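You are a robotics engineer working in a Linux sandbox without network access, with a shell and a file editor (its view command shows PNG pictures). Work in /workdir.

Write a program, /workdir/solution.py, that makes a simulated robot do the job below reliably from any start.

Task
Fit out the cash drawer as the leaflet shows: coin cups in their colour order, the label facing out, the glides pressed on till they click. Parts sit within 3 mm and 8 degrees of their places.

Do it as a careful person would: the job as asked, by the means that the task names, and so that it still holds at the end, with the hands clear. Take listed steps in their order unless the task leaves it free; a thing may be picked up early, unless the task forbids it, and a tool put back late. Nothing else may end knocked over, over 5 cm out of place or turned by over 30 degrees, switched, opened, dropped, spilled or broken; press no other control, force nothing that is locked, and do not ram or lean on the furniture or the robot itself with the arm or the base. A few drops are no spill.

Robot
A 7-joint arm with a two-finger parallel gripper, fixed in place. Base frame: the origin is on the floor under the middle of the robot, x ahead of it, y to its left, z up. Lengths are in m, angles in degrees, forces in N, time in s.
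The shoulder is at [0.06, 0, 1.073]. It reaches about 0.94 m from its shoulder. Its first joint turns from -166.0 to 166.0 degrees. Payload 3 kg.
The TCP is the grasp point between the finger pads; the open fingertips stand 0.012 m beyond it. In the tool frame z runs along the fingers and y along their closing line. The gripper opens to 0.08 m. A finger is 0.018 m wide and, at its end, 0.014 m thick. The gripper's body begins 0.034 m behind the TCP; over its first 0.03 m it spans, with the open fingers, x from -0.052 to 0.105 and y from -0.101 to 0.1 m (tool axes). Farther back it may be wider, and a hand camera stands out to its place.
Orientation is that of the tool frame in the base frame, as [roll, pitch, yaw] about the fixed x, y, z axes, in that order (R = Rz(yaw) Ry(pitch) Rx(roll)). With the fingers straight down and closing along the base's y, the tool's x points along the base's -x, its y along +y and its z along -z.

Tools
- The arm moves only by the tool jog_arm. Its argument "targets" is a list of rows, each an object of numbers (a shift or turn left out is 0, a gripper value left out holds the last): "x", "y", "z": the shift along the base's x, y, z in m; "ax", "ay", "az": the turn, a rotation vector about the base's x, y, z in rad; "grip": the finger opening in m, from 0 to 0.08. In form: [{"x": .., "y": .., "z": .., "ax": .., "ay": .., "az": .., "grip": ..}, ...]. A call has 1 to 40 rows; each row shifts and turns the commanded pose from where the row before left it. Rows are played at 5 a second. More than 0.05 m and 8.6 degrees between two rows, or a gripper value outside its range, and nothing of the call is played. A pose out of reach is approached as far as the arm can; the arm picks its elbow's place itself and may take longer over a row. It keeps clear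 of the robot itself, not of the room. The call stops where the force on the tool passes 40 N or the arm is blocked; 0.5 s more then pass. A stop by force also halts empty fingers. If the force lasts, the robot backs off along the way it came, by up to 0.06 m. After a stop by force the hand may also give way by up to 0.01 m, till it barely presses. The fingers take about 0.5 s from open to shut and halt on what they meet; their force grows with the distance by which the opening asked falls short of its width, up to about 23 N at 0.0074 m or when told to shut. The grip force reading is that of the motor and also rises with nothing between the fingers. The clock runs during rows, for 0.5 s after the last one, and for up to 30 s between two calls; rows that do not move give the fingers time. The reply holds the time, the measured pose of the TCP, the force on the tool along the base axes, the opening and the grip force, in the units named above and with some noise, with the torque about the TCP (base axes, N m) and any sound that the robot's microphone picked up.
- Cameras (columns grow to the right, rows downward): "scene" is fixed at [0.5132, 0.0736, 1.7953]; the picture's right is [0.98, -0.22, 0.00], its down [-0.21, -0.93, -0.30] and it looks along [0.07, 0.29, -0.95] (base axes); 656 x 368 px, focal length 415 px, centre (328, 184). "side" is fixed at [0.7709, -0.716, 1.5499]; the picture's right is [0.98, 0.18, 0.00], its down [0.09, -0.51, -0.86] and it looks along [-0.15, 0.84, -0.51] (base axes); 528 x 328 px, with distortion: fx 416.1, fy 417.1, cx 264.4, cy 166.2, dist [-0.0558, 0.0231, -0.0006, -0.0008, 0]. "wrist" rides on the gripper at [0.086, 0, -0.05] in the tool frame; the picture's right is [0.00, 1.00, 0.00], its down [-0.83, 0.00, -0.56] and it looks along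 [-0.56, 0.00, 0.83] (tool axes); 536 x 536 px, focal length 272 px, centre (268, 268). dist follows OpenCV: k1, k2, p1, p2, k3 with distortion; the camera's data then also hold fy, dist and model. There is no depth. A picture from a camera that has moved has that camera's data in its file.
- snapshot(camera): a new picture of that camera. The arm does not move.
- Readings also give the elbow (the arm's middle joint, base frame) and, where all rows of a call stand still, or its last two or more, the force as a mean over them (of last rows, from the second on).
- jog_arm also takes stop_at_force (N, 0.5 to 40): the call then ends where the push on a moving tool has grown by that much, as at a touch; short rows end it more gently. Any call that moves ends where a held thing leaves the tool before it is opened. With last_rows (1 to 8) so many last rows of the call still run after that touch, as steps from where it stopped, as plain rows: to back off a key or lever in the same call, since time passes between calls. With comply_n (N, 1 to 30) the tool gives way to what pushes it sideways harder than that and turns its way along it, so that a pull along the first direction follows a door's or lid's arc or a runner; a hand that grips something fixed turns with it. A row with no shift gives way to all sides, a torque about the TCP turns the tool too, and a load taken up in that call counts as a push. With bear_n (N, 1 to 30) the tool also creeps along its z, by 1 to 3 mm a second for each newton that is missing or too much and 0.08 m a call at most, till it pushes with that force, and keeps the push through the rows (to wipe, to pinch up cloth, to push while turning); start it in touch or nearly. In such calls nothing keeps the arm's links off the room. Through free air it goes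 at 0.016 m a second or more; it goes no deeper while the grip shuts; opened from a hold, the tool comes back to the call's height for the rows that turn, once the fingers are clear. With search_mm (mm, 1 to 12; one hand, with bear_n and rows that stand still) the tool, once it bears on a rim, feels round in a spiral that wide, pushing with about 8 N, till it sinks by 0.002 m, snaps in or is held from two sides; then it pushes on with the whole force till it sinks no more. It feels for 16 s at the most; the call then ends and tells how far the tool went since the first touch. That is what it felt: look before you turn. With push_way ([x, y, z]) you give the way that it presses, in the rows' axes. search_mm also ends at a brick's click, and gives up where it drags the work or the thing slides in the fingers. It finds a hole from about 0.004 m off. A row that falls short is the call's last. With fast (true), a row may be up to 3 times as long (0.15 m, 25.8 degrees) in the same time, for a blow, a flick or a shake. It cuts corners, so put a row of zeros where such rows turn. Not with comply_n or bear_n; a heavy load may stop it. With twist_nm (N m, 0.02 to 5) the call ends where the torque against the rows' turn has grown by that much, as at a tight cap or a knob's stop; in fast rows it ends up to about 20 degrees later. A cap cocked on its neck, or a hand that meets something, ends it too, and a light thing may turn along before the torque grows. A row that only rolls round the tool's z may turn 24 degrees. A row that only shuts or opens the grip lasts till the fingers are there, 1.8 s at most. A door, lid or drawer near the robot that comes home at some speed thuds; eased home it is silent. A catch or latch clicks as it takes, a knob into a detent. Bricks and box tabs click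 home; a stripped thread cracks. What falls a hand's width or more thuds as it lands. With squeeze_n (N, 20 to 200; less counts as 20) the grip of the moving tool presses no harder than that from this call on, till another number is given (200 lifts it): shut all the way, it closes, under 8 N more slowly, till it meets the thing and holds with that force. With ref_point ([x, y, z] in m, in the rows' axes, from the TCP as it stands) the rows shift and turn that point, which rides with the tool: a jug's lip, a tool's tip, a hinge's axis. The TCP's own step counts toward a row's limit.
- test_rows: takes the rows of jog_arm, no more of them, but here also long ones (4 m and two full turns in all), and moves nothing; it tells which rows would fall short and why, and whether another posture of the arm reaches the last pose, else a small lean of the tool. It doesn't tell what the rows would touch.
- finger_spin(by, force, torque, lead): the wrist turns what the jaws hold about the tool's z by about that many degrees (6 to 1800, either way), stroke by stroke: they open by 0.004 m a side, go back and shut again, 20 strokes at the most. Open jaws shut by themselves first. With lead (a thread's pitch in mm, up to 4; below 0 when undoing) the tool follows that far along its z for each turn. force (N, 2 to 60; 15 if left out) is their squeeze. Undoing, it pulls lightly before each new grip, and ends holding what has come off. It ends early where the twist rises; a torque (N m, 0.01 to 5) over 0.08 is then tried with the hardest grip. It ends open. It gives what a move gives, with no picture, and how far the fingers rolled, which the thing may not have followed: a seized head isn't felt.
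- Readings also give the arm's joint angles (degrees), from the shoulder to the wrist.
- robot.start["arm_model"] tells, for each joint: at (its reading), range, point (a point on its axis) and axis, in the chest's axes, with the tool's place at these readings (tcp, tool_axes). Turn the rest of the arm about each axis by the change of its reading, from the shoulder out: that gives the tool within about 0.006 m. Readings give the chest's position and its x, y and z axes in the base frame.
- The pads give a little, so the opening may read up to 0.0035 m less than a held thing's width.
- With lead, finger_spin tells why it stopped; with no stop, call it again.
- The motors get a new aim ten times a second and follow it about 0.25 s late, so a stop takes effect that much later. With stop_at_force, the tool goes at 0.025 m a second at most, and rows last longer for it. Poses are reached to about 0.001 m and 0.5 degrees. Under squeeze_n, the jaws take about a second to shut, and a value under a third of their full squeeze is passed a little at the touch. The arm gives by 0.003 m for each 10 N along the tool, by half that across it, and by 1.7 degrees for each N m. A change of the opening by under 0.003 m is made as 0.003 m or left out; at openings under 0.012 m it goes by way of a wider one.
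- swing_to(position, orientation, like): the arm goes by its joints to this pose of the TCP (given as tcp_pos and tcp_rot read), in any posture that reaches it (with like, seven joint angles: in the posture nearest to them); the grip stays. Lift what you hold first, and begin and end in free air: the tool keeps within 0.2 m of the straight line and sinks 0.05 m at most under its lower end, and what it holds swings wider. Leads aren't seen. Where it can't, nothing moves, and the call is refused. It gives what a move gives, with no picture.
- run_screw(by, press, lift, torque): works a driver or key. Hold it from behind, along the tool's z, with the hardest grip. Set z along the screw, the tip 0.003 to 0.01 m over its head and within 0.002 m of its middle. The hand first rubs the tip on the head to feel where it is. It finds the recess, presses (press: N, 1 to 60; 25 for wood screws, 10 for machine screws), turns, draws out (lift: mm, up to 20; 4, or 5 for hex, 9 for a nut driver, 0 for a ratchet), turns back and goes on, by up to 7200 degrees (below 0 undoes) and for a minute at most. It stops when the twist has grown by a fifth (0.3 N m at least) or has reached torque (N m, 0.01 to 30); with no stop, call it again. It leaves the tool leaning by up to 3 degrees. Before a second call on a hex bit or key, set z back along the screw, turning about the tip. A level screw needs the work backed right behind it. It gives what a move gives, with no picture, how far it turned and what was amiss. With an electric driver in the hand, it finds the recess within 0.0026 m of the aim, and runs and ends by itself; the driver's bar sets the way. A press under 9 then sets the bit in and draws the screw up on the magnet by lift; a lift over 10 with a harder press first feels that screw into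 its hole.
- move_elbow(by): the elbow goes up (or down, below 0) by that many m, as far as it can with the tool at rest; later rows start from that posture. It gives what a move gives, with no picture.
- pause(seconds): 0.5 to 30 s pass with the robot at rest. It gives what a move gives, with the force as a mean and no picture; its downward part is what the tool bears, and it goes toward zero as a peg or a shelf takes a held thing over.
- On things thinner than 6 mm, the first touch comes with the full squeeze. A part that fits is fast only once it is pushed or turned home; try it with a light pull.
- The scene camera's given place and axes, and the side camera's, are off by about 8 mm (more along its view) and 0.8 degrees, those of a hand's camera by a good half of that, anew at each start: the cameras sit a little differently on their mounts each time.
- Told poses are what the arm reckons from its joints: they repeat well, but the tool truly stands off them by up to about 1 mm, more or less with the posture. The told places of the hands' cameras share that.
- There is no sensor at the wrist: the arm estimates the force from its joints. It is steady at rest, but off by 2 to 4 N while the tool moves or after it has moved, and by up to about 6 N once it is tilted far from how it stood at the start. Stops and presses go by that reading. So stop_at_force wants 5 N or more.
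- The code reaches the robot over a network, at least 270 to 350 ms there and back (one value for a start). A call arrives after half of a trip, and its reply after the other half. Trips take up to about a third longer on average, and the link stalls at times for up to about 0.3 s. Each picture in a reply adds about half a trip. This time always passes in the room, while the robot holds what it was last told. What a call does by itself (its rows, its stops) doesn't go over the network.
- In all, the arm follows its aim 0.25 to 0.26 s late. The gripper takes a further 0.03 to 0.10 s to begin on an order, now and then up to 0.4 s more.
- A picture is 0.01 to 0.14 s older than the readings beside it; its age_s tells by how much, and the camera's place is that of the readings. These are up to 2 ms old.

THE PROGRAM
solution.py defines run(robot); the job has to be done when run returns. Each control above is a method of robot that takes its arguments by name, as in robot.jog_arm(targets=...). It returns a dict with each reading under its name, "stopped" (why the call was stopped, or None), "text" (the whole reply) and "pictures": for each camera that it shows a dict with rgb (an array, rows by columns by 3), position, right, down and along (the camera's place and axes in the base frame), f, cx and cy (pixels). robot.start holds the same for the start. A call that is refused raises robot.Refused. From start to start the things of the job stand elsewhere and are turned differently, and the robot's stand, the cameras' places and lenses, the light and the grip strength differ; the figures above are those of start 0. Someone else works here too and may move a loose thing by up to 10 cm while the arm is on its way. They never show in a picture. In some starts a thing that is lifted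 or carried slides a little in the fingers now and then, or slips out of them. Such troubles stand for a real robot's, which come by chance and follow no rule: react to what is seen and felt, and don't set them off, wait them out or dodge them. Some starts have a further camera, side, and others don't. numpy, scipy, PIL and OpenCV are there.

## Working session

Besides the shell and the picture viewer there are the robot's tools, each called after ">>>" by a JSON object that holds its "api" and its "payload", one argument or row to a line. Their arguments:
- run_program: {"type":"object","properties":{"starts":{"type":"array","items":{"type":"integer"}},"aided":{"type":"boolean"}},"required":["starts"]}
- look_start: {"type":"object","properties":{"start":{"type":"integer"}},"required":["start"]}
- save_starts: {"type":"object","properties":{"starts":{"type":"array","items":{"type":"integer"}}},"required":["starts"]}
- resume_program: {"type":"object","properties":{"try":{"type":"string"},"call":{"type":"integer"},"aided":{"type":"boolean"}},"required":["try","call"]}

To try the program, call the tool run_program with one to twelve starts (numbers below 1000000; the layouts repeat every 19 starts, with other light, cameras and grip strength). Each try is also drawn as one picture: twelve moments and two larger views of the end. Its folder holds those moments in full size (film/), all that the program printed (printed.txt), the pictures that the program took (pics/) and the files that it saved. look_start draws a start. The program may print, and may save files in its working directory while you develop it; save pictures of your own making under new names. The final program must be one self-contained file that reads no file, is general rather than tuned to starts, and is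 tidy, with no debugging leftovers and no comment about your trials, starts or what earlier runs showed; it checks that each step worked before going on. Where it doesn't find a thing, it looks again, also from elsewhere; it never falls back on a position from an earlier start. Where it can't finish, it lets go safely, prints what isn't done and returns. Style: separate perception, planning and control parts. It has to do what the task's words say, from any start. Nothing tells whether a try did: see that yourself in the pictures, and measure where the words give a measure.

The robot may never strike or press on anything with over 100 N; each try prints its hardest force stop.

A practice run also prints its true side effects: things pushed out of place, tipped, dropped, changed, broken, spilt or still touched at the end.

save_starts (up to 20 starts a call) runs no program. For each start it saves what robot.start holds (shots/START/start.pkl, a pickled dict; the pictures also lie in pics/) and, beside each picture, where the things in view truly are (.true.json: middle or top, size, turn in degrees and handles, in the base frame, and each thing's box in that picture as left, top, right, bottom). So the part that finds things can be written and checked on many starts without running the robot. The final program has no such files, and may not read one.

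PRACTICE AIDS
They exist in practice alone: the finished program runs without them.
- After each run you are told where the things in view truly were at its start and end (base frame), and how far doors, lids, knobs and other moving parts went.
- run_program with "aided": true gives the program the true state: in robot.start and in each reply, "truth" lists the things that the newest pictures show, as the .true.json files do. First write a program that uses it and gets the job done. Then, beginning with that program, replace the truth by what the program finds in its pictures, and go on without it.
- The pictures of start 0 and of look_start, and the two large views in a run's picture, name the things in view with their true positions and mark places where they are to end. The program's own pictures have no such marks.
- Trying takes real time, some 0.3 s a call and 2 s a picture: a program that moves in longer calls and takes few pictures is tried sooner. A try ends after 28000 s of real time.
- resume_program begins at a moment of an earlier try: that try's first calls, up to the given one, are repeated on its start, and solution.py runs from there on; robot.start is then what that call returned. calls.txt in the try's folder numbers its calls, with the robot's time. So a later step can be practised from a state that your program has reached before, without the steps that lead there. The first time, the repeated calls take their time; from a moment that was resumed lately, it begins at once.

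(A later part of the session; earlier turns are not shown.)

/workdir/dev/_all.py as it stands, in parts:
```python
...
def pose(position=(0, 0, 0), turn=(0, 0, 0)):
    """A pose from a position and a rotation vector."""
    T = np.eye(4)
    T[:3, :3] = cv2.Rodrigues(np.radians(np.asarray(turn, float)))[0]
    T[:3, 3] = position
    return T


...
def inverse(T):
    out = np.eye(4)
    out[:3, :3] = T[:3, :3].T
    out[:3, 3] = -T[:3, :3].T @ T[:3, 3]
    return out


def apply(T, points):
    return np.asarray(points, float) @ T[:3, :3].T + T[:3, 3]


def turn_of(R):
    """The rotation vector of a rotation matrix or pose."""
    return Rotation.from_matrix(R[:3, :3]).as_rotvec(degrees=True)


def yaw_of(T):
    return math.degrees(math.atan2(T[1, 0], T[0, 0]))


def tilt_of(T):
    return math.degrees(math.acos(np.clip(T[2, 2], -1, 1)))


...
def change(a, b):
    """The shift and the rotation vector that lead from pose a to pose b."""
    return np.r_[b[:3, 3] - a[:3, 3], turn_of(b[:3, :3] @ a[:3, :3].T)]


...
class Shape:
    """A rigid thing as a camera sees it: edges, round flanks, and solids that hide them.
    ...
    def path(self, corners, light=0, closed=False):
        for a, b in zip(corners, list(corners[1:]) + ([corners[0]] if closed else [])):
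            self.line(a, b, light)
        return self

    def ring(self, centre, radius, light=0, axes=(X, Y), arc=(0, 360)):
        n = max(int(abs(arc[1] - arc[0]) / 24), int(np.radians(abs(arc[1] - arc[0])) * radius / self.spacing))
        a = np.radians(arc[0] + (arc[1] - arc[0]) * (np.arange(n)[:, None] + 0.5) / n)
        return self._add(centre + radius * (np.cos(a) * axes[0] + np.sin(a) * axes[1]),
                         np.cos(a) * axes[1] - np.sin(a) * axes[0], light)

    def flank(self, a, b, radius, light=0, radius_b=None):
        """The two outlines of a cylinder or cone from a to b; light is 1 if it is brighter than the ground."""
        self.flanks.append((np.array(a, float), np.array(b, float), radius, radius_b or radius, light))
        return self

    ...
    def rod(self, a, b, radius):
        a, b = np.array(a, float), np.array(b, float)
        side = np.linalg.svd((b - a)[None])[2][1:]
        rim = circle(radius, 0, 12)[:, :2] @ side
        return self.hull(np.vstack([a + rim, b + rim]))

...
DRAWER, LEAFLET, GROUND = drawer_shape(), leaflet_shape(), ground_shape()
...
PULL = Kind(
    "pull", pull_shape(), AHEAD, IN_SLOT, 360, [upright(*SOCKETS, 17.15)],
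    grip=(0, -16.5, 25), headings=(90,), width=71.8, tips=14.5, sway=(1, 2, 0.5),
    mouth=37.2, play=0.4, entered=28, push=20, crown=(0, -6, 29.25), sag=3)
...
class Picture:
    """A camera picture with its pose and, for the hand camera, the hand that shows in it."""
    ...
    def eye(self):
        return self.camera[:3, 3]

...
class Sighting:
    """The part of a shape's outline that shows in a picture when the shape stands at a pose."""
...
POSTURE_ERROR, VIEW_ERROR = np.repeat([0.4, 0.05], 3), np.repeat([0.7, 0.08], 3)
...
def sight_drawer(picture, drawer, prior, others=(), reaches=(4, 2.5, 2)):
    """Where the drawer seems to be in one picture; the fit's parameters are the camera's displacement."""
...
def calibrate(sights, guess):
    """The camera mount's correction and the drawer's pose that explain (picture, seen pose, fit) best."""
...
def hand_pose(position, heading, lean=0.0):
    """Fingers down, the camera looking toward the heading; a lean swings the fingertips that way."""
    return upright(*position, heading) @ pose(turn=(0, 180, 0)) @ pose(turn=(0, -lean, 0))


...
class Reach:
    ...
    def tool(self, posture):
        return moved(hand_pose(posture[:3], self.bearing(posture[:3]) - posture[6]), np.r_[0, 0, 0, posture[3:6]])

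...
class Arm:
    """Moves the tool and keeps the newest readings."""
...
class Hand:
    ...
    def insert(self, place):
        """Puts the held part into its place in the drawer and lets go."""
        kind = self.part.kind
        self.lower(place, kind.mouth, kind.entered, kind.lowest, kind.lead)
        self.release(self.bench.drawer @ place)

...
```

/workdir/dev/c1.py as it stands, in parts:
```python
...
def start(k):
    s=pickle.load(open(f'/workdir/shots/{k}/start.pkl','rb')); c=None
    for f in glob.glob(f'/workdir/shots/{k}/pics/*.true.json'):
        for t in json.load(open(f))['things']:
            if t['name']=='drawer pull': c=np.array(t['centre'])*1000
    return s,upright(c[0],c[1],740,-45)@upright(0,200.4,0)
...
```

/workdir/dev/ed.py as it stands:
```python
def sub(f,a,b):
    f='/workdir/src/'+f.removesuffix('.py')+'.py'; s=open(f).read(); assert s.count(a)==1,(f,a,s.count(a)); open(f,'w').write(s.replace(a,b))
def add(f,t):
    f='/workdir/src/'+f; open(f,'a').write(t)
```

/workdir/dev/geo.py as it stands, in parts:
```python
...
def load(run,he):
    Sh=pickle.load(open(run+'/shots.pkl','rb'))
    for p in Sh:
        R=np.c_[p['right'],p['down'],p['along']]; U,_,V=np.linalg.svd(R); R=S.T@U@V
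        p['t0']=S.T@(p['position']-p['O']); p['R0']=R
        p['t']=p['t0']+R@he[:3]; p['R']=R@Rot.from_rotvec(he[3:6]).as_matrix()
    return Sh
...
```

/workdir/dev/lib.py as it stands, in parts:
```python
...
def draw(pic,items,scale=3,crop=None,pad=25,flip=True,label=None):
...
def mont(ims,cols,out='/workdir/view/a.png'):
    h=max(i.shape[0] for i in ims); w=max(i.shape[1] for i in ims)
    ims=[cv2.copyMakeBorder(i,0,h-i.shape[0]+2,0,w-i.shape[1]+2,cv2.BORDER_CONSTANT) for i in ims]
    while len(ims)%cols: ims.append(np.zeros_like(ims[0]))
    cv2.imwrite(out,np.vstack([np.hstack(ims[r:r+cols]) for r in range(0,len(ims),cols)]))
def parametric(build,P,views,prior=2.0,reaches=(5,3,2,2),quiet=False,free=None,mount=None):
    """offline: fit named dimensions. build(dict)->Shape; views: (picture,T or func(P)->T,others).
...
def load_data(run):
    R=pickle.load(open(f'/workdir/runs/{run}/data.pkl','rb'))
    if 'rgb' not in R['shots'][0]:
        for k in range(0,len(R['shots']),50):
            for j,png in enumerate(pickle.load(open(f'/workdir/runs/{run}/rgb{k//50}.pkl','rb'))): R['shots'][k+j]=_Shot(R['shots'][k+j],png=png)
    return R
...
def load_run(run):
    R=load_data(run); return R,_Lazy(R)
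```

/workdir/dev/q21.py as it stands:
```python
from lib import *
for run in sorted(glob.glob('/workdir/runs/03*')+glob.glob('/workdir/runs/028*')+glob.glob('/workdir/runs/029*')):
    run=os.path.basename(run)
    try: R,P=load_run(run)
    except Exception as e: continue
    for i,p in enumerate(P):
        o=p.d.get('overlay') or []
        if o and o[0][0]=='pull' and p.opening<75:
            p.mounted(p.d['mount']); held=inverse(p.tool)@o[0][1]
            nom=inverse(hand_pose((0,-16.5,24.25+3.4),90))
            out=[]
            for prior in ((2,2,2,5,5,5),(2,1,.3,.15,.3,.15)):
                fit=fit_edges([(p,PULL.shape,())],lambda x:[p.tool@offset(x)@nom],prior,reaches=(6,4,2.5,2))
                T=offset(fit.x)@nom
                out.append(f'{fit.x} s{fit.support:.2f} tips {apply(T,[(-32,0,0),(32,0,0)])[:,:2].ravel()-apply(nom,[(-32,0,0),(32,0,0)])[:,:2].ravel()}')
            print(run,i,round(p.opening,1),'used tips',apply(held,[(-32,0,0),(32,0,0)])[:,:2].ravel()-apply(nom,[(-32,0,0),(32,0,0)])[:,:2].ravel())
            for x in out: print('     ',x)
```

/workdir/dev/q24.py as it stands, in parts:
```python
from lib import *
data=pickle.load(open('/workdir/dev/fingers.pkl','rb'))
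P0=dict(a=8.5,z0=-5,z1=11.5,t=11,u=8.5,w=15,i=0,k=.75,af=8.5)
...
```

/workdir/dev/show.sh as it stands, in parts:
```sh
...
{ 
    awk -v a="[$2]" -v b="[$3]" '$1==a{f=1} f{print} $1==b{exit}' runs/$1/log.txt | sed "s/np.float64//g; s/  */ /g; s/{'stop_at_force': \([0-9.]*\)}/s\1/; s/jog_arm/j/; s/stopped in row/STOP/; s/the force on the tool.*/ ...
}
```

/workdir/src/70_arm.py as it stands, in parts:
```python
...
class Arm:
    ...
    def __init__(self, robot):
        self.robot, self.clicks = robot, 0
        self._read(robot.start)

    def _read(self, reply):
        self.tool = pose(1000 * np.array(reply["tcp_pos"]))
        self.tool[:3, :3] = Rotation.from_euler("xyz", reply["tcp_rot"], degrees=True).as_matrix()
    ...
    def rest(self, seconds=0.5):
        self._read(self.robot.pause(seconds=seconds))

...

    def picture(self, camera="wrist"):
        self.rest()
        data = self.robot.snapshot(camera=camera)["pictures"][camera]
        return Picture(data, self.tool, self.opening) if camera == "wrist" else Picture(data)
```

```bash
cd /workdir; cat > dev/q25.py <<'E'
from lib import *
for run in ('030_start63','030_start60'):
    R=load_data(run); L=[]
    for i,d in enumerate(R['shots']):
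        if d['camera']!='wrist': continue
        e=1000*np.array(d['position'])-apply(d['tool'],(86,0,-50))
        if i<26 and run.endswith('63'): print(i,np.round(d['position'],5).tolist(),'base',e,'tool',e@d['tool'][:3,:3],'yaw',round(yaw_of(d['tool'])),'tilt',round(180-tilt_of(d['tool'])))
        L.append(e)
    print(np.mean(L,0),np.std(L,0))
E
python dev/q25.py
```

```text
0 [0.0623, 0.5147, 1.0648] base [ 0.8  -0.15 -0.5 ] tool [-0.8  -0.15  0.5 ] yaw -180 tilt 0
2 [0.0623, 0.5147, 1.0648] base [ 0.8  -0.15 -0.5 ] tool [-0.8  -0.15  0.5 ] yaw -180 tilt 0
4 [0.4426, 0.3616, 1.0185] base [ 0.32 -0.48 -0.25] tool [ 0.11 -0.57  0.25] yaw -135 tilt 0
5 [0.3892, 0.3077, 0.9332] base [ 0.42 -0.48 -0.35] tool [ 0.04 -0.64  0.35] yaw -135 tilt 0
6 [0.5477, 0.4341, 0.9584] base [ 0.39 -0.16 -0.3 ] tool [-0.41  0.09  0.3 ] yaw 146 tilt 0
7 [0.6813, 0.2972, 1.0113] base [ 0.46 -0.49 -0.49] tool [-0.76 -0.14  0.3 ] yaw 145 tilt 15
8 [0.6757, 0.1798, 1.0234] base [ 0.67 -0.49 -0.15] tool [-0.16 -0.82  0.11] yaw -135 tilt 15
9 [0.6165, 0.4031, 0.9608] base [ 0.28 -0.7  -0.64] tool [ 0.54 -0.69  0.46] yaw -135 tilt 25
10 [0.266, 0.5904, 1.0245] base [ 0.92 -0.25 -0.15] tool [-0.5  -0.83  0.03] yaw -135 tilt 15
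11 [0.3964, 0.6047, 1.0247] base [ 0.85 -0.47 -0.15] tool [ 0.87 -0.26  0.39] yaw -45 tilt 15
12 [0.5755, 0.4392, 0.9191] base [ 0.76 -0.6  -0.27] tool [ 1.   -0.12  0.01] yaw -45 tilt 15
13 [0.5344, 0.448, 0.9591] base [ 0.65 -0.23 -0.25] tool [0.22 0.62 0.32] yaw 45 tilt 15
14 [0.2065, 0.5898, 0.8774] base [ 0.51 -0.36 -0.25] tool [-0.1  -0.61  0.25] yaw -135 tilt 0
15 [0.4863, 0.5201, 0.8884] base [ 0.82 -0.06 -0.2 ] tool [-0.62  0.53  0.2 ] yaw 135 tilt 0
16 [0.3159, 0.5299, 0.8766] base [ 0.79 -0.42 -0.2 ] tool [-0.26 -0.85  0.21] yaw -135 tilt 0
17 [0.4514, 0.4688, 0.8887] base [ 0.49 -0.51 -0.4 ] tool [ 0.02 -0.71  0.4 ] yaw -135 tilt 0
18 [0.2863, 0.5576, 0.8776] base [ 0.45 -0.55 -0.35] tool [ 0.07 -0.71  0.35] yaw -135 tilt 0
19 [0.5038, 0.4174, 0.8885] base [ 0.55 -0.35 -0.15] tool [-0.14 -0.64  0.15] yaw -135 tilt 0
20 [0.2588, 0.5857, 0.877] base [ 0.35 -0.25 -0.45] tool [-0.07 -0.42  0.45] yaw -135 tilt 0
21 [0.3312, 0.5223, 1.024] base [ 0.61 -0.39 -0.21] tool [-0.21 -0.71  0.16] yaw -135 tilt 15
22 [0.4627, 0.5233, 1.0242] base [ 0.42 -0.2  -0.15] tool [ 0.39 -0.16  0.26] yaw -45 tilt 15
23 [0.3201, 0.6427, 1.0241] base [ 0.55 -0.31 -0.28] tool [-0.68  0.06  0.1 ] yaw 145 tilt 15
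24 [0.3123, 0.5375, 1.0244] base [ 0.87 -0.44 -0.2 ] tool [-0.34 -0.92  0.11] yaw -135 tilt 15
25 [0.443, 0.5374, 1.0238] base [ 0.45 -0.35 -0.28] tool [ 0.47 -0.07  0.41] yaw -45 tilt 15
[ 0.66 -0.37 -0.28] [0.17 0.15 0.15]
[-0.23  0.52 -0.16] [0.17 0.18 0.17]
```

```bash
cd /workdir; sed -n '/^def load_data/,$p' dev/lib.py; grep -n "class _Lazy" -A14 dev/lib.py | head -40; cat dev/q10.py | head -30; cat dev/reg.py | head -50
```

```text
def load_data(run):
    R=pickle.load(open(f'/workdir/runs/{run}/data.pkl','rb'))
    if 'rgb' not in R['shots'][0]:
        for k in range(0,len(R['shots']),50):
            for j,png in enumerate(pickle.load(open(f'/workdir/runs/{run}/rgb{k//50}.pkl','rb'))): R['shots'][k+j]=_Shot(R['shots'][k+j],png=png)
    return R
class _Shot(dict):
    def __missing__(s,k):
        if k=='rgb': return cv2.imdecode(s['png'],1)
        raise KeyError(k)
class _Lazy:
    def __init__(s,R): s.R=R
    def __len__(s): return len(s.R['shots'])
    def __getitem__(s,i):
        if isinstance(i,slice): return [s[j] for j in range(len(s))[i]]
        d=s.R['shots'][i]; p=Picture(d,d['tool'],d['opening']).mounted(s.R['mount']) if d['camera']=='wrist' else Picture(d)
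        p.d=d; return p
def load_run(run):
    R=load_data(run); return R,_Lazy(R)
89:class _Lazy:
90-    def __init__(s,R): s.R=R
91-    def __len__(s): return len(s.R['shots'])
92-    def __getitem__(s,i):
93-        if isinstance(i,slice): return [s[j] for j in range(len(s))[i]]
94-        d=s.R['shots'][i]; p=Picture(d,d['tool'],d['opening']).mounted(s.R['mount']) if d['camera']=='wrist' else Picture(d)
95-        p.d=d; return p
96-def load_run(run):
97-    R=load_data(run); return R,_Lazy(R)
from reg import *
import time
def restore(run,i):
    R,P=load_run(run); b,_,_=survey(run); d=R['shots'][i]
    b.parts=[Part(KIND[n],T,None,fitted=f) for n,T,f in d['parts']]
    L=truths(R['shots'][max(0,i-40):i+3])
    for p in b.parts:
        if p.kind is CUP: p.colour=min([t for t in L if 'cup' in t['name']],key=lambda t:np.linalg.norm(1000*np.array(t['centre'])-p.pose[:3,3]))['name'].split()[0]
        elif p.kind.paints: p.colour=p.kind.paints[0]
    b.upset=set(KINDS)
    return R,P,b,Planner(Reach(R['start']),b)
def plan(pl,p):
    D=inverse(pl.bench.drawer); t0=time.time(); s=''
    try:
        if p.fallen:
            g,w,T=pl.righting(p); s=f'w {w} at {g[:3,3].round()} pick {180-tilt_of(p.pose@g):.0f} place {180-tilt_of(T):.0f} left {tilt_of(T@inverse(g)):.0f} at {apply(D,T[:3,3]).round()}'
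        else: s='hold' if pl.hold(p,p.pose,None) else 1/0
    except (NoRoom,ZeroDivisionError):
        try: T,w=pl.tug(p); s=f'TUG {apply(D,T[:3,3]).round()} {(w@D[:3,:3].T).round()}'
        except Setback: s='HEMMED'
    return f'{p.kind.name} {apply(D@p.pose,p.kind.middle).round()} tilt {tilt_of(p.pose):.0f}: {s} {time.time()-t0:.1f}s'
if __name__=='__main__':
  for a in sys.argv[1:]:
    run,i=a.split(':'); i=int(i); R,P,b,pl=restore(run,i); n,T=R['shots'][i]['overlay'][0]
    p=Part(KIND[n],T); b.parts.append(p); print(a,plan(pl,p),flush=True)
from lib import *
def truths(shots):
    seen={}
    for d in shots:
        tr=d.get('truth') or []
        L=tr if isinstance(tr,list) else sum([v for v in tr.values() if isinstance(v,list)],[])
        for t in L:
            if isinstance(t,dict) and 'centre' in t: seen[(t['name'],tuple(np.round(t['centre'],2)))]=t
    return list(seen.values())
def survey(run):
    R=load_data(run)
    W=[d for d in R['shots'] if d['camera']=='wrist'][:12]
    P=[Picture(d,d['tool'],d['opening']).mounted(R['mount']) for d in W]
    b=Bench(P[0]); b.drawer=R['drawer']; b.mount=R['mount']; P=P[2:]; b.balance(P[0])
    pics={AHEAD:[P[0],P[1],P[9]],RIGHT:[P[3],P[4]],LEFT:[P[6],P[7]],LEAFLET:[P[5]]}
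    return b,pics,truths(W[2:])
def check(b,L):
    out=[f'MISSING {k.name}' for k in KINDS if b.missing(k)]
    for p in b.parts:
        c=p.kind.corners; mid=apply(p.pose,(c.min(0)+c.max(0))/2)
        M=[t for t in L if p.kind.name.split()[-1] in t['name']]
        if not M: continue
        t=min(M,key=lambda t:np.linalg.norm(1000*np.array(t['centre'])-mid)); e=(mid-1000*np.array(t['centre']))@b.drawer[:3,:3]
        if np.linalg.norm(e)>4 and p.kind is not GLIDE or p.kind is CUP and p.colour not in t['name']: out.append(f'{p.kind.name} {p.colour or ""} {e.round(1)}')
    return out
if __name__=='__main__':
    runs=sys.argv[1:] or [r for r in sorted(os.listdir('/workdir/runs')) if r>='015' and os.path.exists(f'/workdir/runs/{r}/data.pkl') and r[:3]!='018']
    for run in runs:
        b,pics,L=survey(run)
        for k in KINDS: b.search(k,pics[k.store],k.store)
        print(run,len(L),check(b,L),flush=True)
```

```bash
cd /workdir; python - <<'E'
import sys; sys.path.insert(0,'dev')
from ed import sub
sub('src/70_arm.py','''        self._read(robot.start)

''','''        self._read(robot.start)
        self.seat = apply(inverse(self.tool), 1000 * np.array(robot.start["pictures"]["wrist"]["position"]))

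''')
sub('src/70_arm.py','''    def picture(self, camera="wrist"):
        self.rest()
        data = self.robot.snapshot(camera=camera)["pictures"][camera]
        return Picture(data, self.tool, self.opening) if camera == "wrist" else Picture(data)''','''    def picture(self, camera="wrist"):
        """A new picture; the hand camera's place is reckoned from the tool's, so that the two agree."""
        self.rest()
        data = self.robot.snapshot(camera=camera)["pictures"][camera]
        if camera != "wrist":
            return Picture(data)
        return Picture({**data, "position": apply(self.tool, self.seat) / 1000}, self.tool, self.opening)''')
sub('dev/lib.py','''png=png)
    return R''','''png=png)
    d=R['shots'][0]; seat=apply(inverse(d['tool']),1000*np.array(d['position']))
    for d in R['shots']:
        if d['camera']=='wrist': d['position']=apply(d['tool'],seat)/1000
    return R''')
E
cat > dev/q23.py <<'E'
from lib import *
data=[]; allsights={}
for run in sorted(glob.glob('/workdir/runs/03*')+glob.glob('/workdir/runs/028*')+glob.glob('/workdir/runs/029*')+glob.glob('/workdir/runs/019_start7')):
    run=os.path.basename(run)
    try: R,P=load_run(run)
    except Exception as e: continue
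    S=R['shots']; groups={}
    W=[i for i,d in enumerate(S) if d['camera']=='wrist'][2:12]; sights=[]
    for i in W:
        p=P[i]; s=sight_drawer(p,R['drawer'],np.repeat([10,1.],3),reaches=(6,4,2.5,2))
        if s[1].support>.55 and s[1].count>80: sights.append((p,*s))
    M,D=calibrate(sights,R['drawer'])
    res=np.array([(lambda e:np.r_[e[:3,3],turn_of(e)])(inverse(D@inverse(seen)@p.camera)@p.told@M) for p,seen,f in sights])
    for i,d in enumerate(S):
        if d['camera']!='wrist': continue
        o=d['opening']
        k=80 if o>79 and i<15 else 15 if 14<o<16 else None
        if k: groups.setdefault(k,[]).append(i)
    out={}
    for k,idx in groups.items():
        if len(idx)<4: continue
        ps=[P[i] for i in idx]; p=ps[-1]
        d=dict(p.d); d['rgb']=np.mean([q.rgb for q in ps],0).round().astype(np.uint8)
        lens=np.mean([inverse(q.tool)@q.told for q in ps],0)
        d.update(position=lens[:3,3]/1000,right=lens[:3,0],down=lens[:3,1],along=lens[:3,2])
        out[k]=(dict((a,d[a]) for a in ('rgb','right','down','along','position','f','cx','cy')),np.eye(4),np.mean([q.opening for q in ps]),np.std([q.opening for q in ps]))
    data.append((run,M,out)); print(run,len(sights),'change',change(R['mount'],M),'res',res.std(0))
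pickle.dump(data,open('/workdir/dev/fingers.pkl','wb'))
E
python dev/q23.py; python dev/q24.py | sed 's/np.float64//g' | tail -19
```

```text
019_start7 10 change [-0.07 -0.07  0.02 -0.02 -0.03  0.03] res [1.   0.97 0.89 0.27 0.21 0.1 ]
028_start38 10 change [-0.   -0.09 -0.06 -0.   -0.03 -0.  ] res [0.57 0.78 0.74 0.18 0.12 0.1 ]
028_start48 10 change [ 0.07  0.05 -0.33  0.   -0.02 -0.  ] res [0.66 0.66 0.61 0.2  0.11 0.07]
029_start50 10 change [ 0.   -0.01  0.   -0.   -0.    0.  ] res [1.13 0.96 0.74 0.27 0.21 0.09]
029_start51 10 change [-0.02 -0.    0.01  0.    0.    0.  ] res [0.63 0.62 0.61 0.2  0.12 0.07]
029_start52 10 change [ 0.19  0.29 -0.19  0.04 -0.06  0.01] res [1.15 0.73 0.88 0.2  0.23 0.1 ]
029_start53 10 change [ 0.   -0.07  0.07  0.01  0.03 -0.  ] res [1.18 0.86 0.63 0.2  0.26 0.14]
029_start54 10 change [ 0.16 -0.16  0.03 -0.   -0.03  0.02] res [1.05 0.5  0.78 0.12 0.2  0.07]
029_start55 10 change [-0.01 -0.07 -0.05  0.   -0.02  0.  ] res [0.92 0.58 0.85 0.19 0.17 0.09]
030_start60 10 change [-0.    0.03 -0.02  0.    0.   -0.  ] res [0.75 0.73 0.43 0.16 0.12 0.07]
030_start61 10 change [-0.14 -0.19  0.32  0.01  0.01 -0.03] res [1.1  1.16 0.53 0.27 0.2  0.14]
030_start62 10 change [-0.01 -0.01  0.01 -0.    0.   -0.  ] res [0.51 0.55 0.87 0.16 0.13 0.09]
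030_start63 10 change [ 0.   -0.03 -0.09  0.   -0.03  0.  ] res [0.6  0.75 0.6  0.23 0.1  0.04]
030_start64 10 change [ 0.01 -0.01  0.01 -0.   -0.   -0.  ] res [0.79 0.69 0.51 0.18 0.14 0.07]
030_start65 10 change [-0.01 -0.01 -0.06  0.   -0.01 -0.  ] res [0.7  0.48 0.58 0.15 0.14 0.09]
2 {'a': 8.43, 'z0': -5.22, 'z1': 10.25, 't': 9.39, 'u': 8.11, 'w': 14.39, 'i': -0.14, 'k': 0.54, 'af': 9.92} rms 0.15 0.99
[0.03 0.21 0.21 0.02 0.02 0.02 0.03 0.   0.05]
019_start7 [ 0.33  0.49  0.23 -0.   -0.01 -0.05]
028_start38 [ 0.37  0.56 -0.11 -0.01  0.06  0.11]
028_start48 [ 0.12  0.28  0.46 -0.    0.01  0.02]
029_start50 [ 0.22  0.58  0.51 -0.   -0.   -0.04]
029_start51 [-0.25  0.62  0.55 -0.01  0.13 -0.03]
029_start52 [-0.41  0.05  0.14 -0.01  0.05  0.08]
029_start53 [ 0.2   0.4   0.59 -0.01  0.   -0.02]
029_start54 [ 0.22  0.67  0.09 -0.02  0.   -0.03]
029_start55 [-0.1  -0.12  0.15 -0.   -0.   -0.  ]
030_start60 [-0.66  0.19  0.27 -0.    0.1  -0.  ]
030_start61 [-0.17 -0.07  0.41  0.    0.03 -0.04]
030_start62 [0.05 0.44 0.78 0.   0.01 0.04]
030_start63 [ 0.77  0.01  0.   -0.01 -0.15  0.09]
030_start64 [ 0.22  0.29 -0.24 -0.01 -0.03  0.04]
030_start65 [-0.86  0.64 -0.17 -0.    0.15 -0.  ]
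80 [(0.04), (-0.08), (0.02), (-0.13), (-0.03), (0.01), (0.04)] [(0.07), (0.03), (-0.01), (-0.02), (-0.04), (0.1), (-0.3)]
15 [(0.06), (0.08), (0.09), (0.05), (0.07), (0.09), (-0.66)] [(0.01), (-0.31), (-0.2), (-0.14), (0.05), (0.01), (0.37)]Traceback (most recent call last):
  File "<stdin>", line 3, in <module>
  File "/workdir/dev/ed.py", line 2, in sub
    f='/workdir/src/'+f.removesuffix('.py')+'.py'; s=open(f).read(); assert s.count(a)==1,(f,a,s.count(a)); open(f,'w').write(s.replace(a,b))
                                                     ~~~~^^^
FileNotFoundError: [Errno 2] No such file or directory: '/workdir/src/src/70_arm.py'
```

```bash
cd /workdir; python - <<'E'
import sys; sys.path.insert(0,'dev')
from ed import sub
sub('70_arm','''        self._read(robot.start)

''','''        self._read(robot.start)
        self.seat = apply(inverse(self.tool), 1000 * np.array(robot.start["pictures"]["wrist"]["position"]))

''')
sub('70_arm','''    def picture(self, camera="wrist"):
        self.rest()
        data = self.robot.snapshot(camera=camera)["pictures"][camera]
        return Picture(data, self.tool, self.opening) if camera == "wrist" else Picture(data)''','''    def picture(self, camera="wrist"):
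        """A new picture; the hand camera's place is reckoned from the tool's, so that the two agree."""
        self.rest()
        data = self.robot.snapshot(camera=camera)["pictures"][camera]
        if camera != "wrist":
            return Picture(data)
        return Picture({**data, "position": apply(self.tool, self.seat) / 1000}, self.tool, self.opening)''')
s=open('dev/lib.py').read()
s=s.replace('''png=png)
    return R''','''png=png)
    d=R['shots'][0]; seat=apply(inverse(d['tool']),1000*np.array(d['position']))
    for d in R['shots']:
        if d['camera']=='wrist': d['position']=apply(d['tool'],seat)/1000
    return R''')
open('dev/lib.py','w').write(s)
E
python dev/q23.py; python dev/q24.py | sed 's/np.float64//g' | tail -19
```

```text
019_start7 10 change [ 0.84  0.17 -0.91 -0.03 -0.07  0.02] res [1.26 1.16 1.02 0.32 0.3  0.1 ]
028_start38 10 change [ 0.32 -0.5  -0.95  0.   -0.03 -0.  ] res [0.59 0.73 0.74 0.18 0.12 0.1 ]
028_start48 10 change [ 0.72  0.49 -0.48  0.   -0.02 -0.02] res [0.59 0.68 0.63 0.19 0.11 0.07]
029_start50 10 change [ 0.27  0.57  0.08 -0.01  0.01 -0.01] res [1.08 0.94 0.72 0.26 0.21 0.09]
029_start51 10 change [ 0.61  0.66 -0.42  0.01  0.01  0.02] res [0.63 0.68 0.51 0.2  0.11 0.07]
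029_start52 10 change [-0.66  0.51 -0.74  0.04 -0.07  0.02] res [1.18 0.77 0.91 0.2  0.24 0.1 ]
029_start53 10 change [ 0.66  0.8  -0.44  0.01 -0.01  0.01] res [1.45 0.97 0.72 0.25 0.33 0.14]
029_start54 10 change [ 0.94  0.12 -0.5  -0.01 -0.05  0.04] res [0.96 0.51 0.87 0.12 0.2  0.07]
029_start55 10 change [-0.37 -0.1  -0.89  0.   -0.02 -0.  ] res [0.99 0.53 0.87 0.19 0.17 0.09]
030_start60 10 change [-0.75  0.82 -0.42  0.01 -0.01  0.01] res [0.8  0.66 0.47 0.16 0.13 0.08]
030_start61 10 change [-0.49  0.2  -0.11  0.    0.03 -0.06] res [0.99 0.96 0.45 0.23 0.17 0.12]
030_start62 10 change [ 0.    0.55 -0.06 -0.    0.   -0.  ] res [0.5  0.61 0.85 0.15 0.12 0.09]
030_start63 10 change [ 0.14 -0.25 -1.6   0.   -0.02 -0.02] res [0.66 0.74 0.66 0.23 0.1  0.03]
030_start64 10 change [-0.22 -0.24 -0.94  0.01 -0.01  0.01] res [0.75 0.71 0.48 0.18 0.14 0.07]
030_start65 10 change [-1.02  0.74 -0.83  0.01 -0.02 -0.  ] res [0.6  0.46 0.71 0.15 0.13 0.09]
2 {'a': 8.42, 'z0': -5.9, 'z1': 9.57, 't': 9.38, 'u': 8.09, 'w': 14.37, 'i': -0.18, 'k': 0.54, 'af': 9.93} rms 0.12 0.99
[0.03 0.21 0.21 0.02 0.02 0.02 0.03 0.   0.05]
019_start7 [ 0.03  0.45  0.28 -0.   -0.   -0.04]
028_start38 [ 0.02  0.76 -0.06 -0.01  0.06  0.12]
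028_start48 [-0.09  0.29  0.03 -0.01  0.01  0.04]
029_start50 [ 0.22  0.45  0.38  0.   -0.   -0.04]
029_start51 [-0.07  0.31  0.32 -0.    0.05 -0.  ]
029_start52 [-0.15  0.4   0.25 -0.01  0.06  0.07]
029_start53 [ 0.23  0.01  0.72 -0.    0.01 -0.01]
029_start54 [-0.14  0.46  0.11 -0.01  0.03 -0.04]
029_start55 [-0.09  0.14  0.32 -0.01 -0.   -0.  ]
030_start60 [-0.06  0.25  0.32 -0.01  0.02  0.03]
030_start61 [ 0.11  0.18  0.41 -0.   -0.01 -0.02]
030_start62 [ 0.18  0.41  0.45  0.   -0.01  0.05]
030_start63 [-0.11  0.16  0.51 -0.    0.02 -0.  ]
030_start64 [-0.04  0.67  0.01 -0.01  0.04  0.02]
030_start65 [-0.23  0.62  0.26  0.    0.06  0.03]
80 [(0.03), (-0.05), (0.02), (-0.08), (-0.05), (-0.02), (0.01)] [(0.07), (0.03), (-0.04), (-0.09), (-0.04), (0.02), (-0.22)]
15 [(0.06), (0.06), (0.04), (-0.07), (0.12), (0.08), (-0.87)] [(0.06), (-0.22), (-0.16), (-0.08), (0.04), (-0.01), (0.46)]
```

```bash
cd /workdir
python - <<'E'
s=open('dev/q23.py').read()
s=s.replace("data.append((run,M,out));","data.append((run,M,out)); allsights[run]=(M,D);")+"\npickle.dump(allsights,open('/workdir/dev/mounts.pkl','wb'))\n"
open('dev/q23.py','w').write(s)
E
python dev/q23.py >/dev/null
python - <<'E'
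s=open('/workdir/dev/lib.py').read()
s=s.replace('''/1000
    return R''','''/1000
    m=pickle.load(open('/workdir/dev/mounts.pkl','rb')).get(run)
    if m:
        R['mount'],R['drawer']=m
        for d in R['shots']:
            if 'mount' in d: d['mount']=m[0]
    return R''')
open('/workdir/dev/lib.py','w').write(s)
E
python dev/q21.py
```

```text
030_start60 72 70.3 used tips [-0.3   0.56 -1.33  0.57]
      [ 1.31  0.11 -1.35  0.5   5.94  0.57] s0.76 tips [ 3.96 -0.29  4.57 -0.28]
      [-0.57  0.17 -0.95 -0.1  -0.18  0.04] s0.73 tips [-0.67  0.21 -0.64  0.21]
030_start60 73 70.3 used tips [-0.66 -0.04 -1.57 -0.03]
      [-0.2  -1.26 -0.7  -0.63 -0.48 -2.87] s0.81 tips [ 1.2  -0.17 -2.01 -0.08]
      [-1.13 -0.07  0.    0.09 -0.16 -0.07] s0.65 tips [-1.17 -0.09 -1.24 -0.09]
030_start60 74 70.3 used tips [-2.1   0.74 -3.43  0.75]
      [ 0.55  0.44 -1.21  0.31  3.62  0.14] s0.83 tips [2.25 0.25 2.4  0.25]
      [-1.29  0.33 -0.46  0.01  0.14 -0.02] s0.74 tips [-1.22  0.33 -1.24  0.33]
030_start61 65 70.3 used tips [-1.02  0.19 -1.26  0.19]
      [ 0.11  0.13 -1.34  0.22 -2.05  0.14] s0.94 tips [-0.95 -0.02 -0.79 -0.02]
      [-0.49  0.03 -0.62  0.   -0.03 -0.  ] s0.78 tips [-0.5   0.03 -0.5   0.03]
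030_start62 64 70.3 used tips [-0.97  0.13 -1.21  0.13]
      [ 1.02  0.2  -1.67  0.19  5.87  0.26] s0.80 tips [3.79 0.04 4.07 0.04]
      [-1.55  0.12 -0.89 -0.04 -0.04  0.02] s0.73 tips [-1.58  0.13 -1.56  0.13]
030_start64 51 70.3 used tips [-0.45  0.04 -0.68  0.04]
      [ 1.29  0.2  -1.33 -0.02 -2.13 -0.38] s0.97 tips [0.49 0.32 0.06 0.33]
      [ 0.75  0.38 -0.74 -0.01 -0.08  0.  ] s0.80 tips [0.71 0.38 0.71 0.38]
030_start65 53 70.5 used tips [-0.62  1.   -1.88  1.01]
      [ 0.33  0.42 -0.96  0.1  -3.    0.11] s0.98 tips [-1.16  0.34 -1.04  0.34]
      [ 0.3   0.41 -0.61 -0.02 -0.16 -0.01] s0.83 tips [0.22 0.42 0.21 0.42]
```

```bash
cd /workdir; sed -n 70,78p dev/lib.py; cat > dev/q26.py <<'E'
from lib import *
def build(g):
    shape = Shape(1.5)
    for x in (-g.px, g.px):
        shape.ring((x, 0, g.top), g.rt).flank((x, 0, 21), (x, 0, 27.5), g.rh).rod((x, 0, 20), (x, 0, 28.5), 5.3)
        shape.flank((x, 0, 12), (x, 0, 19), g.rp).rod((x, 0, 0), (x, 0, 20), 2.9)
        shape.flank((x, -7, g.bz), (x, -19, g.bz), g.ra).rod((x, 0, 24.25), (x, -24, 24.25), 3.6)
    return shape.flank((-24, g.by, g.bz), (24, g.by, g.bz), g.rb).rod((-30, -26.1, 24.25), (30, -26.1, 24.25), 3.4)
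P0=dict(px=32,top=29.25,rt=3.95,rh=5.4,rp=2.95,bz=24.25,ra=3.9,by=-26.1,rb=3.9)
views=[]; hand=[]
for run in ('030_start60','030_start61','030_start62','030_start64','030_start65'):
    R,P=load_run(run); first=True
    for i,d in enumerate(R['shots']):
        if d['camera']!='wrist' or 'parts' not in d: continue
        o=d.get('overlay') or []
        if o and o[0][0]=='pull' and d['opening']<75 and first:
            first=False; p=P[i]; T=p.tool@pose((0,0,-.7))@inverse(hand_pose((0,-16.5,24.25+3.4),90)); hand.append((p,T,()))
        if any(n=='pull' and f for n,T,f in d['parts']):
            p=P[i]; D,f=sight_drawer(p,R['drawer'],VIEW_ERROR); T=D@PULL.places[0]
            s=Sighting(p,PULL.shape,T,[(DRAWER,D)]); dist=np.linalg.norm(p.eye-T[:3,3])
            if f.support>.6 and len(s.points)>70 and dist<330: views.append((p,T,[(DRAWER,D)])); print(run,i,apply(inverse(T),p.eye).round(),len(s.points))
print(len(views),len(hand))
r=parametric(build,P0,views); print(r if isinstance(r,dict) else '')
pickle.dump(0,open('/tmp/x','wb'))
g=r[0] if isinstance(r,tuple) else r
sh=build(type('g',(),g))
ims=[draw(p,[(sh,T,o)],scale=440) for p,T,o in views[:9]]; mont(ims,3)
E
python dev/q26.py
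```

```text
        if free:
            for j,(p,_,_) in enumerate(views): p.err=p.err+step[n+6*j:n+6*j+6]
            mount['M']=mount['M']@offset(step[-6:])
    if mount is not None:
        for p,_,_ in views: p.camera=p.told@mount['M']@offset(p.err)
    sd=np.sqrt(np.diag(np.linalg.inv(H)))
    if not quiet: print(' '.join(f'{k}={a:.2f}'+(f'({b:.1f})' if b>.15 else '') for k,a,b in zip(names,x,sd)),'| med',np.median(abs(err[tr>.5])).round(2))
    return dict(zip(names,x))
@functools.lru_cache(1)
0 5Traceback (most recent call last):
  File "/workdir/dev/q26.py", line 23, in <module>
    r=parametric(build,P0,views); print(r if isinstance(r,dict) else '')
  File "/workdir/dev/lib.py", line 47, in parametric
    err=np.concatenate([-s.distance for s in seen]); tr=np.concatenate([s.weight for s in seen]); J=[]
ValueError: need at least one array to concatenate
```

```bash
cd /workdir; python - <<'E'
s=open('dev/q26.py').read()
s=s.replace("if f.support>.6 and len(s.points)>70 and dist<330:","if f.support>.6 and len(s.points)>45 and dist<400:")
s=s.replace("print(len(views),len(hand))","print(len(views),len(hand))")
open('dev/q26.py','w').write(s)
E
python - <<'E'
import sys; sys.path.insert(0,'dev')
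from lib import *
R,P=load_run('030_start62')
for i in range(64,len(P)):
    d=R['shots'][i]; p=P[i]; T=R['drawer']@PULL.places[0]
    print(i,[f for n,T_,f in d['parts'] if n=='pull'],apply(inverse(T),p.eye).round(),len(Sighting(p,PULL.shape,T,[(DRAWER,R['drawer'])]).points))
E
```

```text
64 [False] [   3. -105.  135.] 144
65 [True] [-235. -137.  124.] 0
66 [True] [-137.  120.  130.] 0
67 [True] [-320.  -32.  123.] 0
68 [True] [143. 120. 129.] 0
69 [True] [142. 117. 128.] 0
70 [True] [-321.   27.  123.] 0
71 [True] [-136.  -37.  129.] 0
72 [True] [-235.  114.  123.] 0
73 [True] [113. -29. 130.] 0
```

```bash
cd /workdir; cat > dev/q26.py <<'E'
from lib import *
def build(g):
    shape = Shape(1.5)
    for x in (-g.px, g.px):
        shape.ring((x, 0, g.top), g.rt).flank((x, 0, 21), (x, 0, 27.5), g.rh).rod((x, 0, 20), (x, 0, 28.5), 5.2)
        shape.flank((x, 0, 12), (x, 0, 19), g.rp).rod((x, 0, 0), (x, 0, 20), 2.7)
        shape.flank((x, -7, g.bz), (x, -19, g.bz), g.ra).rod((x, 0, 24.25), (x, -24, 24.25), 3.5)
    return shape.flank((-24, g.by, g.bz), (24, g.by, g.bz), g.rb).rod((-30, -26.1, 24.25), (30, -26.1, 24.25), 3.3)
P0=dict(px=32,top=29.25,rt=3.95,rh=5.4,rp=2.95,bz=24.25,ra=3.9,by=-26.1,rb=3.9,ry=-186.3,sag=3,hp=0.6,hz=2.7)
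views=[]; hand=[]
for run in ('030_start60','030_start61','030_start62','030_start63','030_start64','030_start65','029_start50','029_start51','029_start52','029_start53'):
    R,P=load_run(run); first=True
    W=[i for i,d in enumerate(R['shots']) if d['camera']=='wrist']
    rack=[W[3],W[11]]
    for i,d in enumerate(R['shots']):
        if d['camera']!='wrist' or 'parts' not in d: continue
        o=d.get('overlay') or []
        if o and o[0][0]=='pull' and d['opening']>75 and first and run<'030x' and run>'030': rack.append(i)
        if o and o[0][0]=='pull' and d['opening']<75 and first:
            first=False; p=P[i]; k='h'+run[-2:]; P0[k]=0
            hand.append((p,lambda d,p=p,k=k:p.tool@pose((d[k],0,d['hz']),(0,-d['hp'],0))@inverse(hand_pose((0,-16.5,24.25),90)),()))
    for i in rack:
        p=P[i]; D,f=sight_drawer(p,R['drawer'],VIEW_ERROR)
        if f.support>.6: views.append((p,lambda d,D=D:D@pose((0,d['ry'],5),(d['sag'],0,0)),[(DRAWER,D)]))
print(len(views),len(hand))
for v in (views,views+hand*3):
    g=parametric(build,P0,v,reaches=(3,2.5,2,2))
sh=build(type('g',(),g))
ims=[draw(p,[(sh,T(g),o)],scale=660,pad=8) for p,T,o in views[:3]+hand[1:4]]; mont(ims,2)
E
python dev/q26.py
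```

```text
22 5
px=31.93 top=29.01 rt=3.87 rh=5.28 rp=3.47 bz=22.66(0.3) ra=3.54 by=-25.77 rb=3.91 ry=-187.58(0.3) sag=0.64(0.7) hp=0.60(2.0) hz=2.70(2.0) h60=0.00(2.0) h61=0.00(2.0) h62=0.00(2.0) h64=0.00(2.0) h65=0.00(2.0) | med 0.32
px=31.85 top=29.03 rt=3.94 rh=5.32 rp=3.10 bz=23.30(0.2) ra=3.65 by=-25.84 rb=3.96 ry=-187.01(0.2) sag=1.87(0.4) hp=0.45(0.3) hz=1.17 h60=0.09(0.2) h61=0.51 h62=-0.66(0.2) h64=1.73(0.2) h65=1.45 | med 0.26
```

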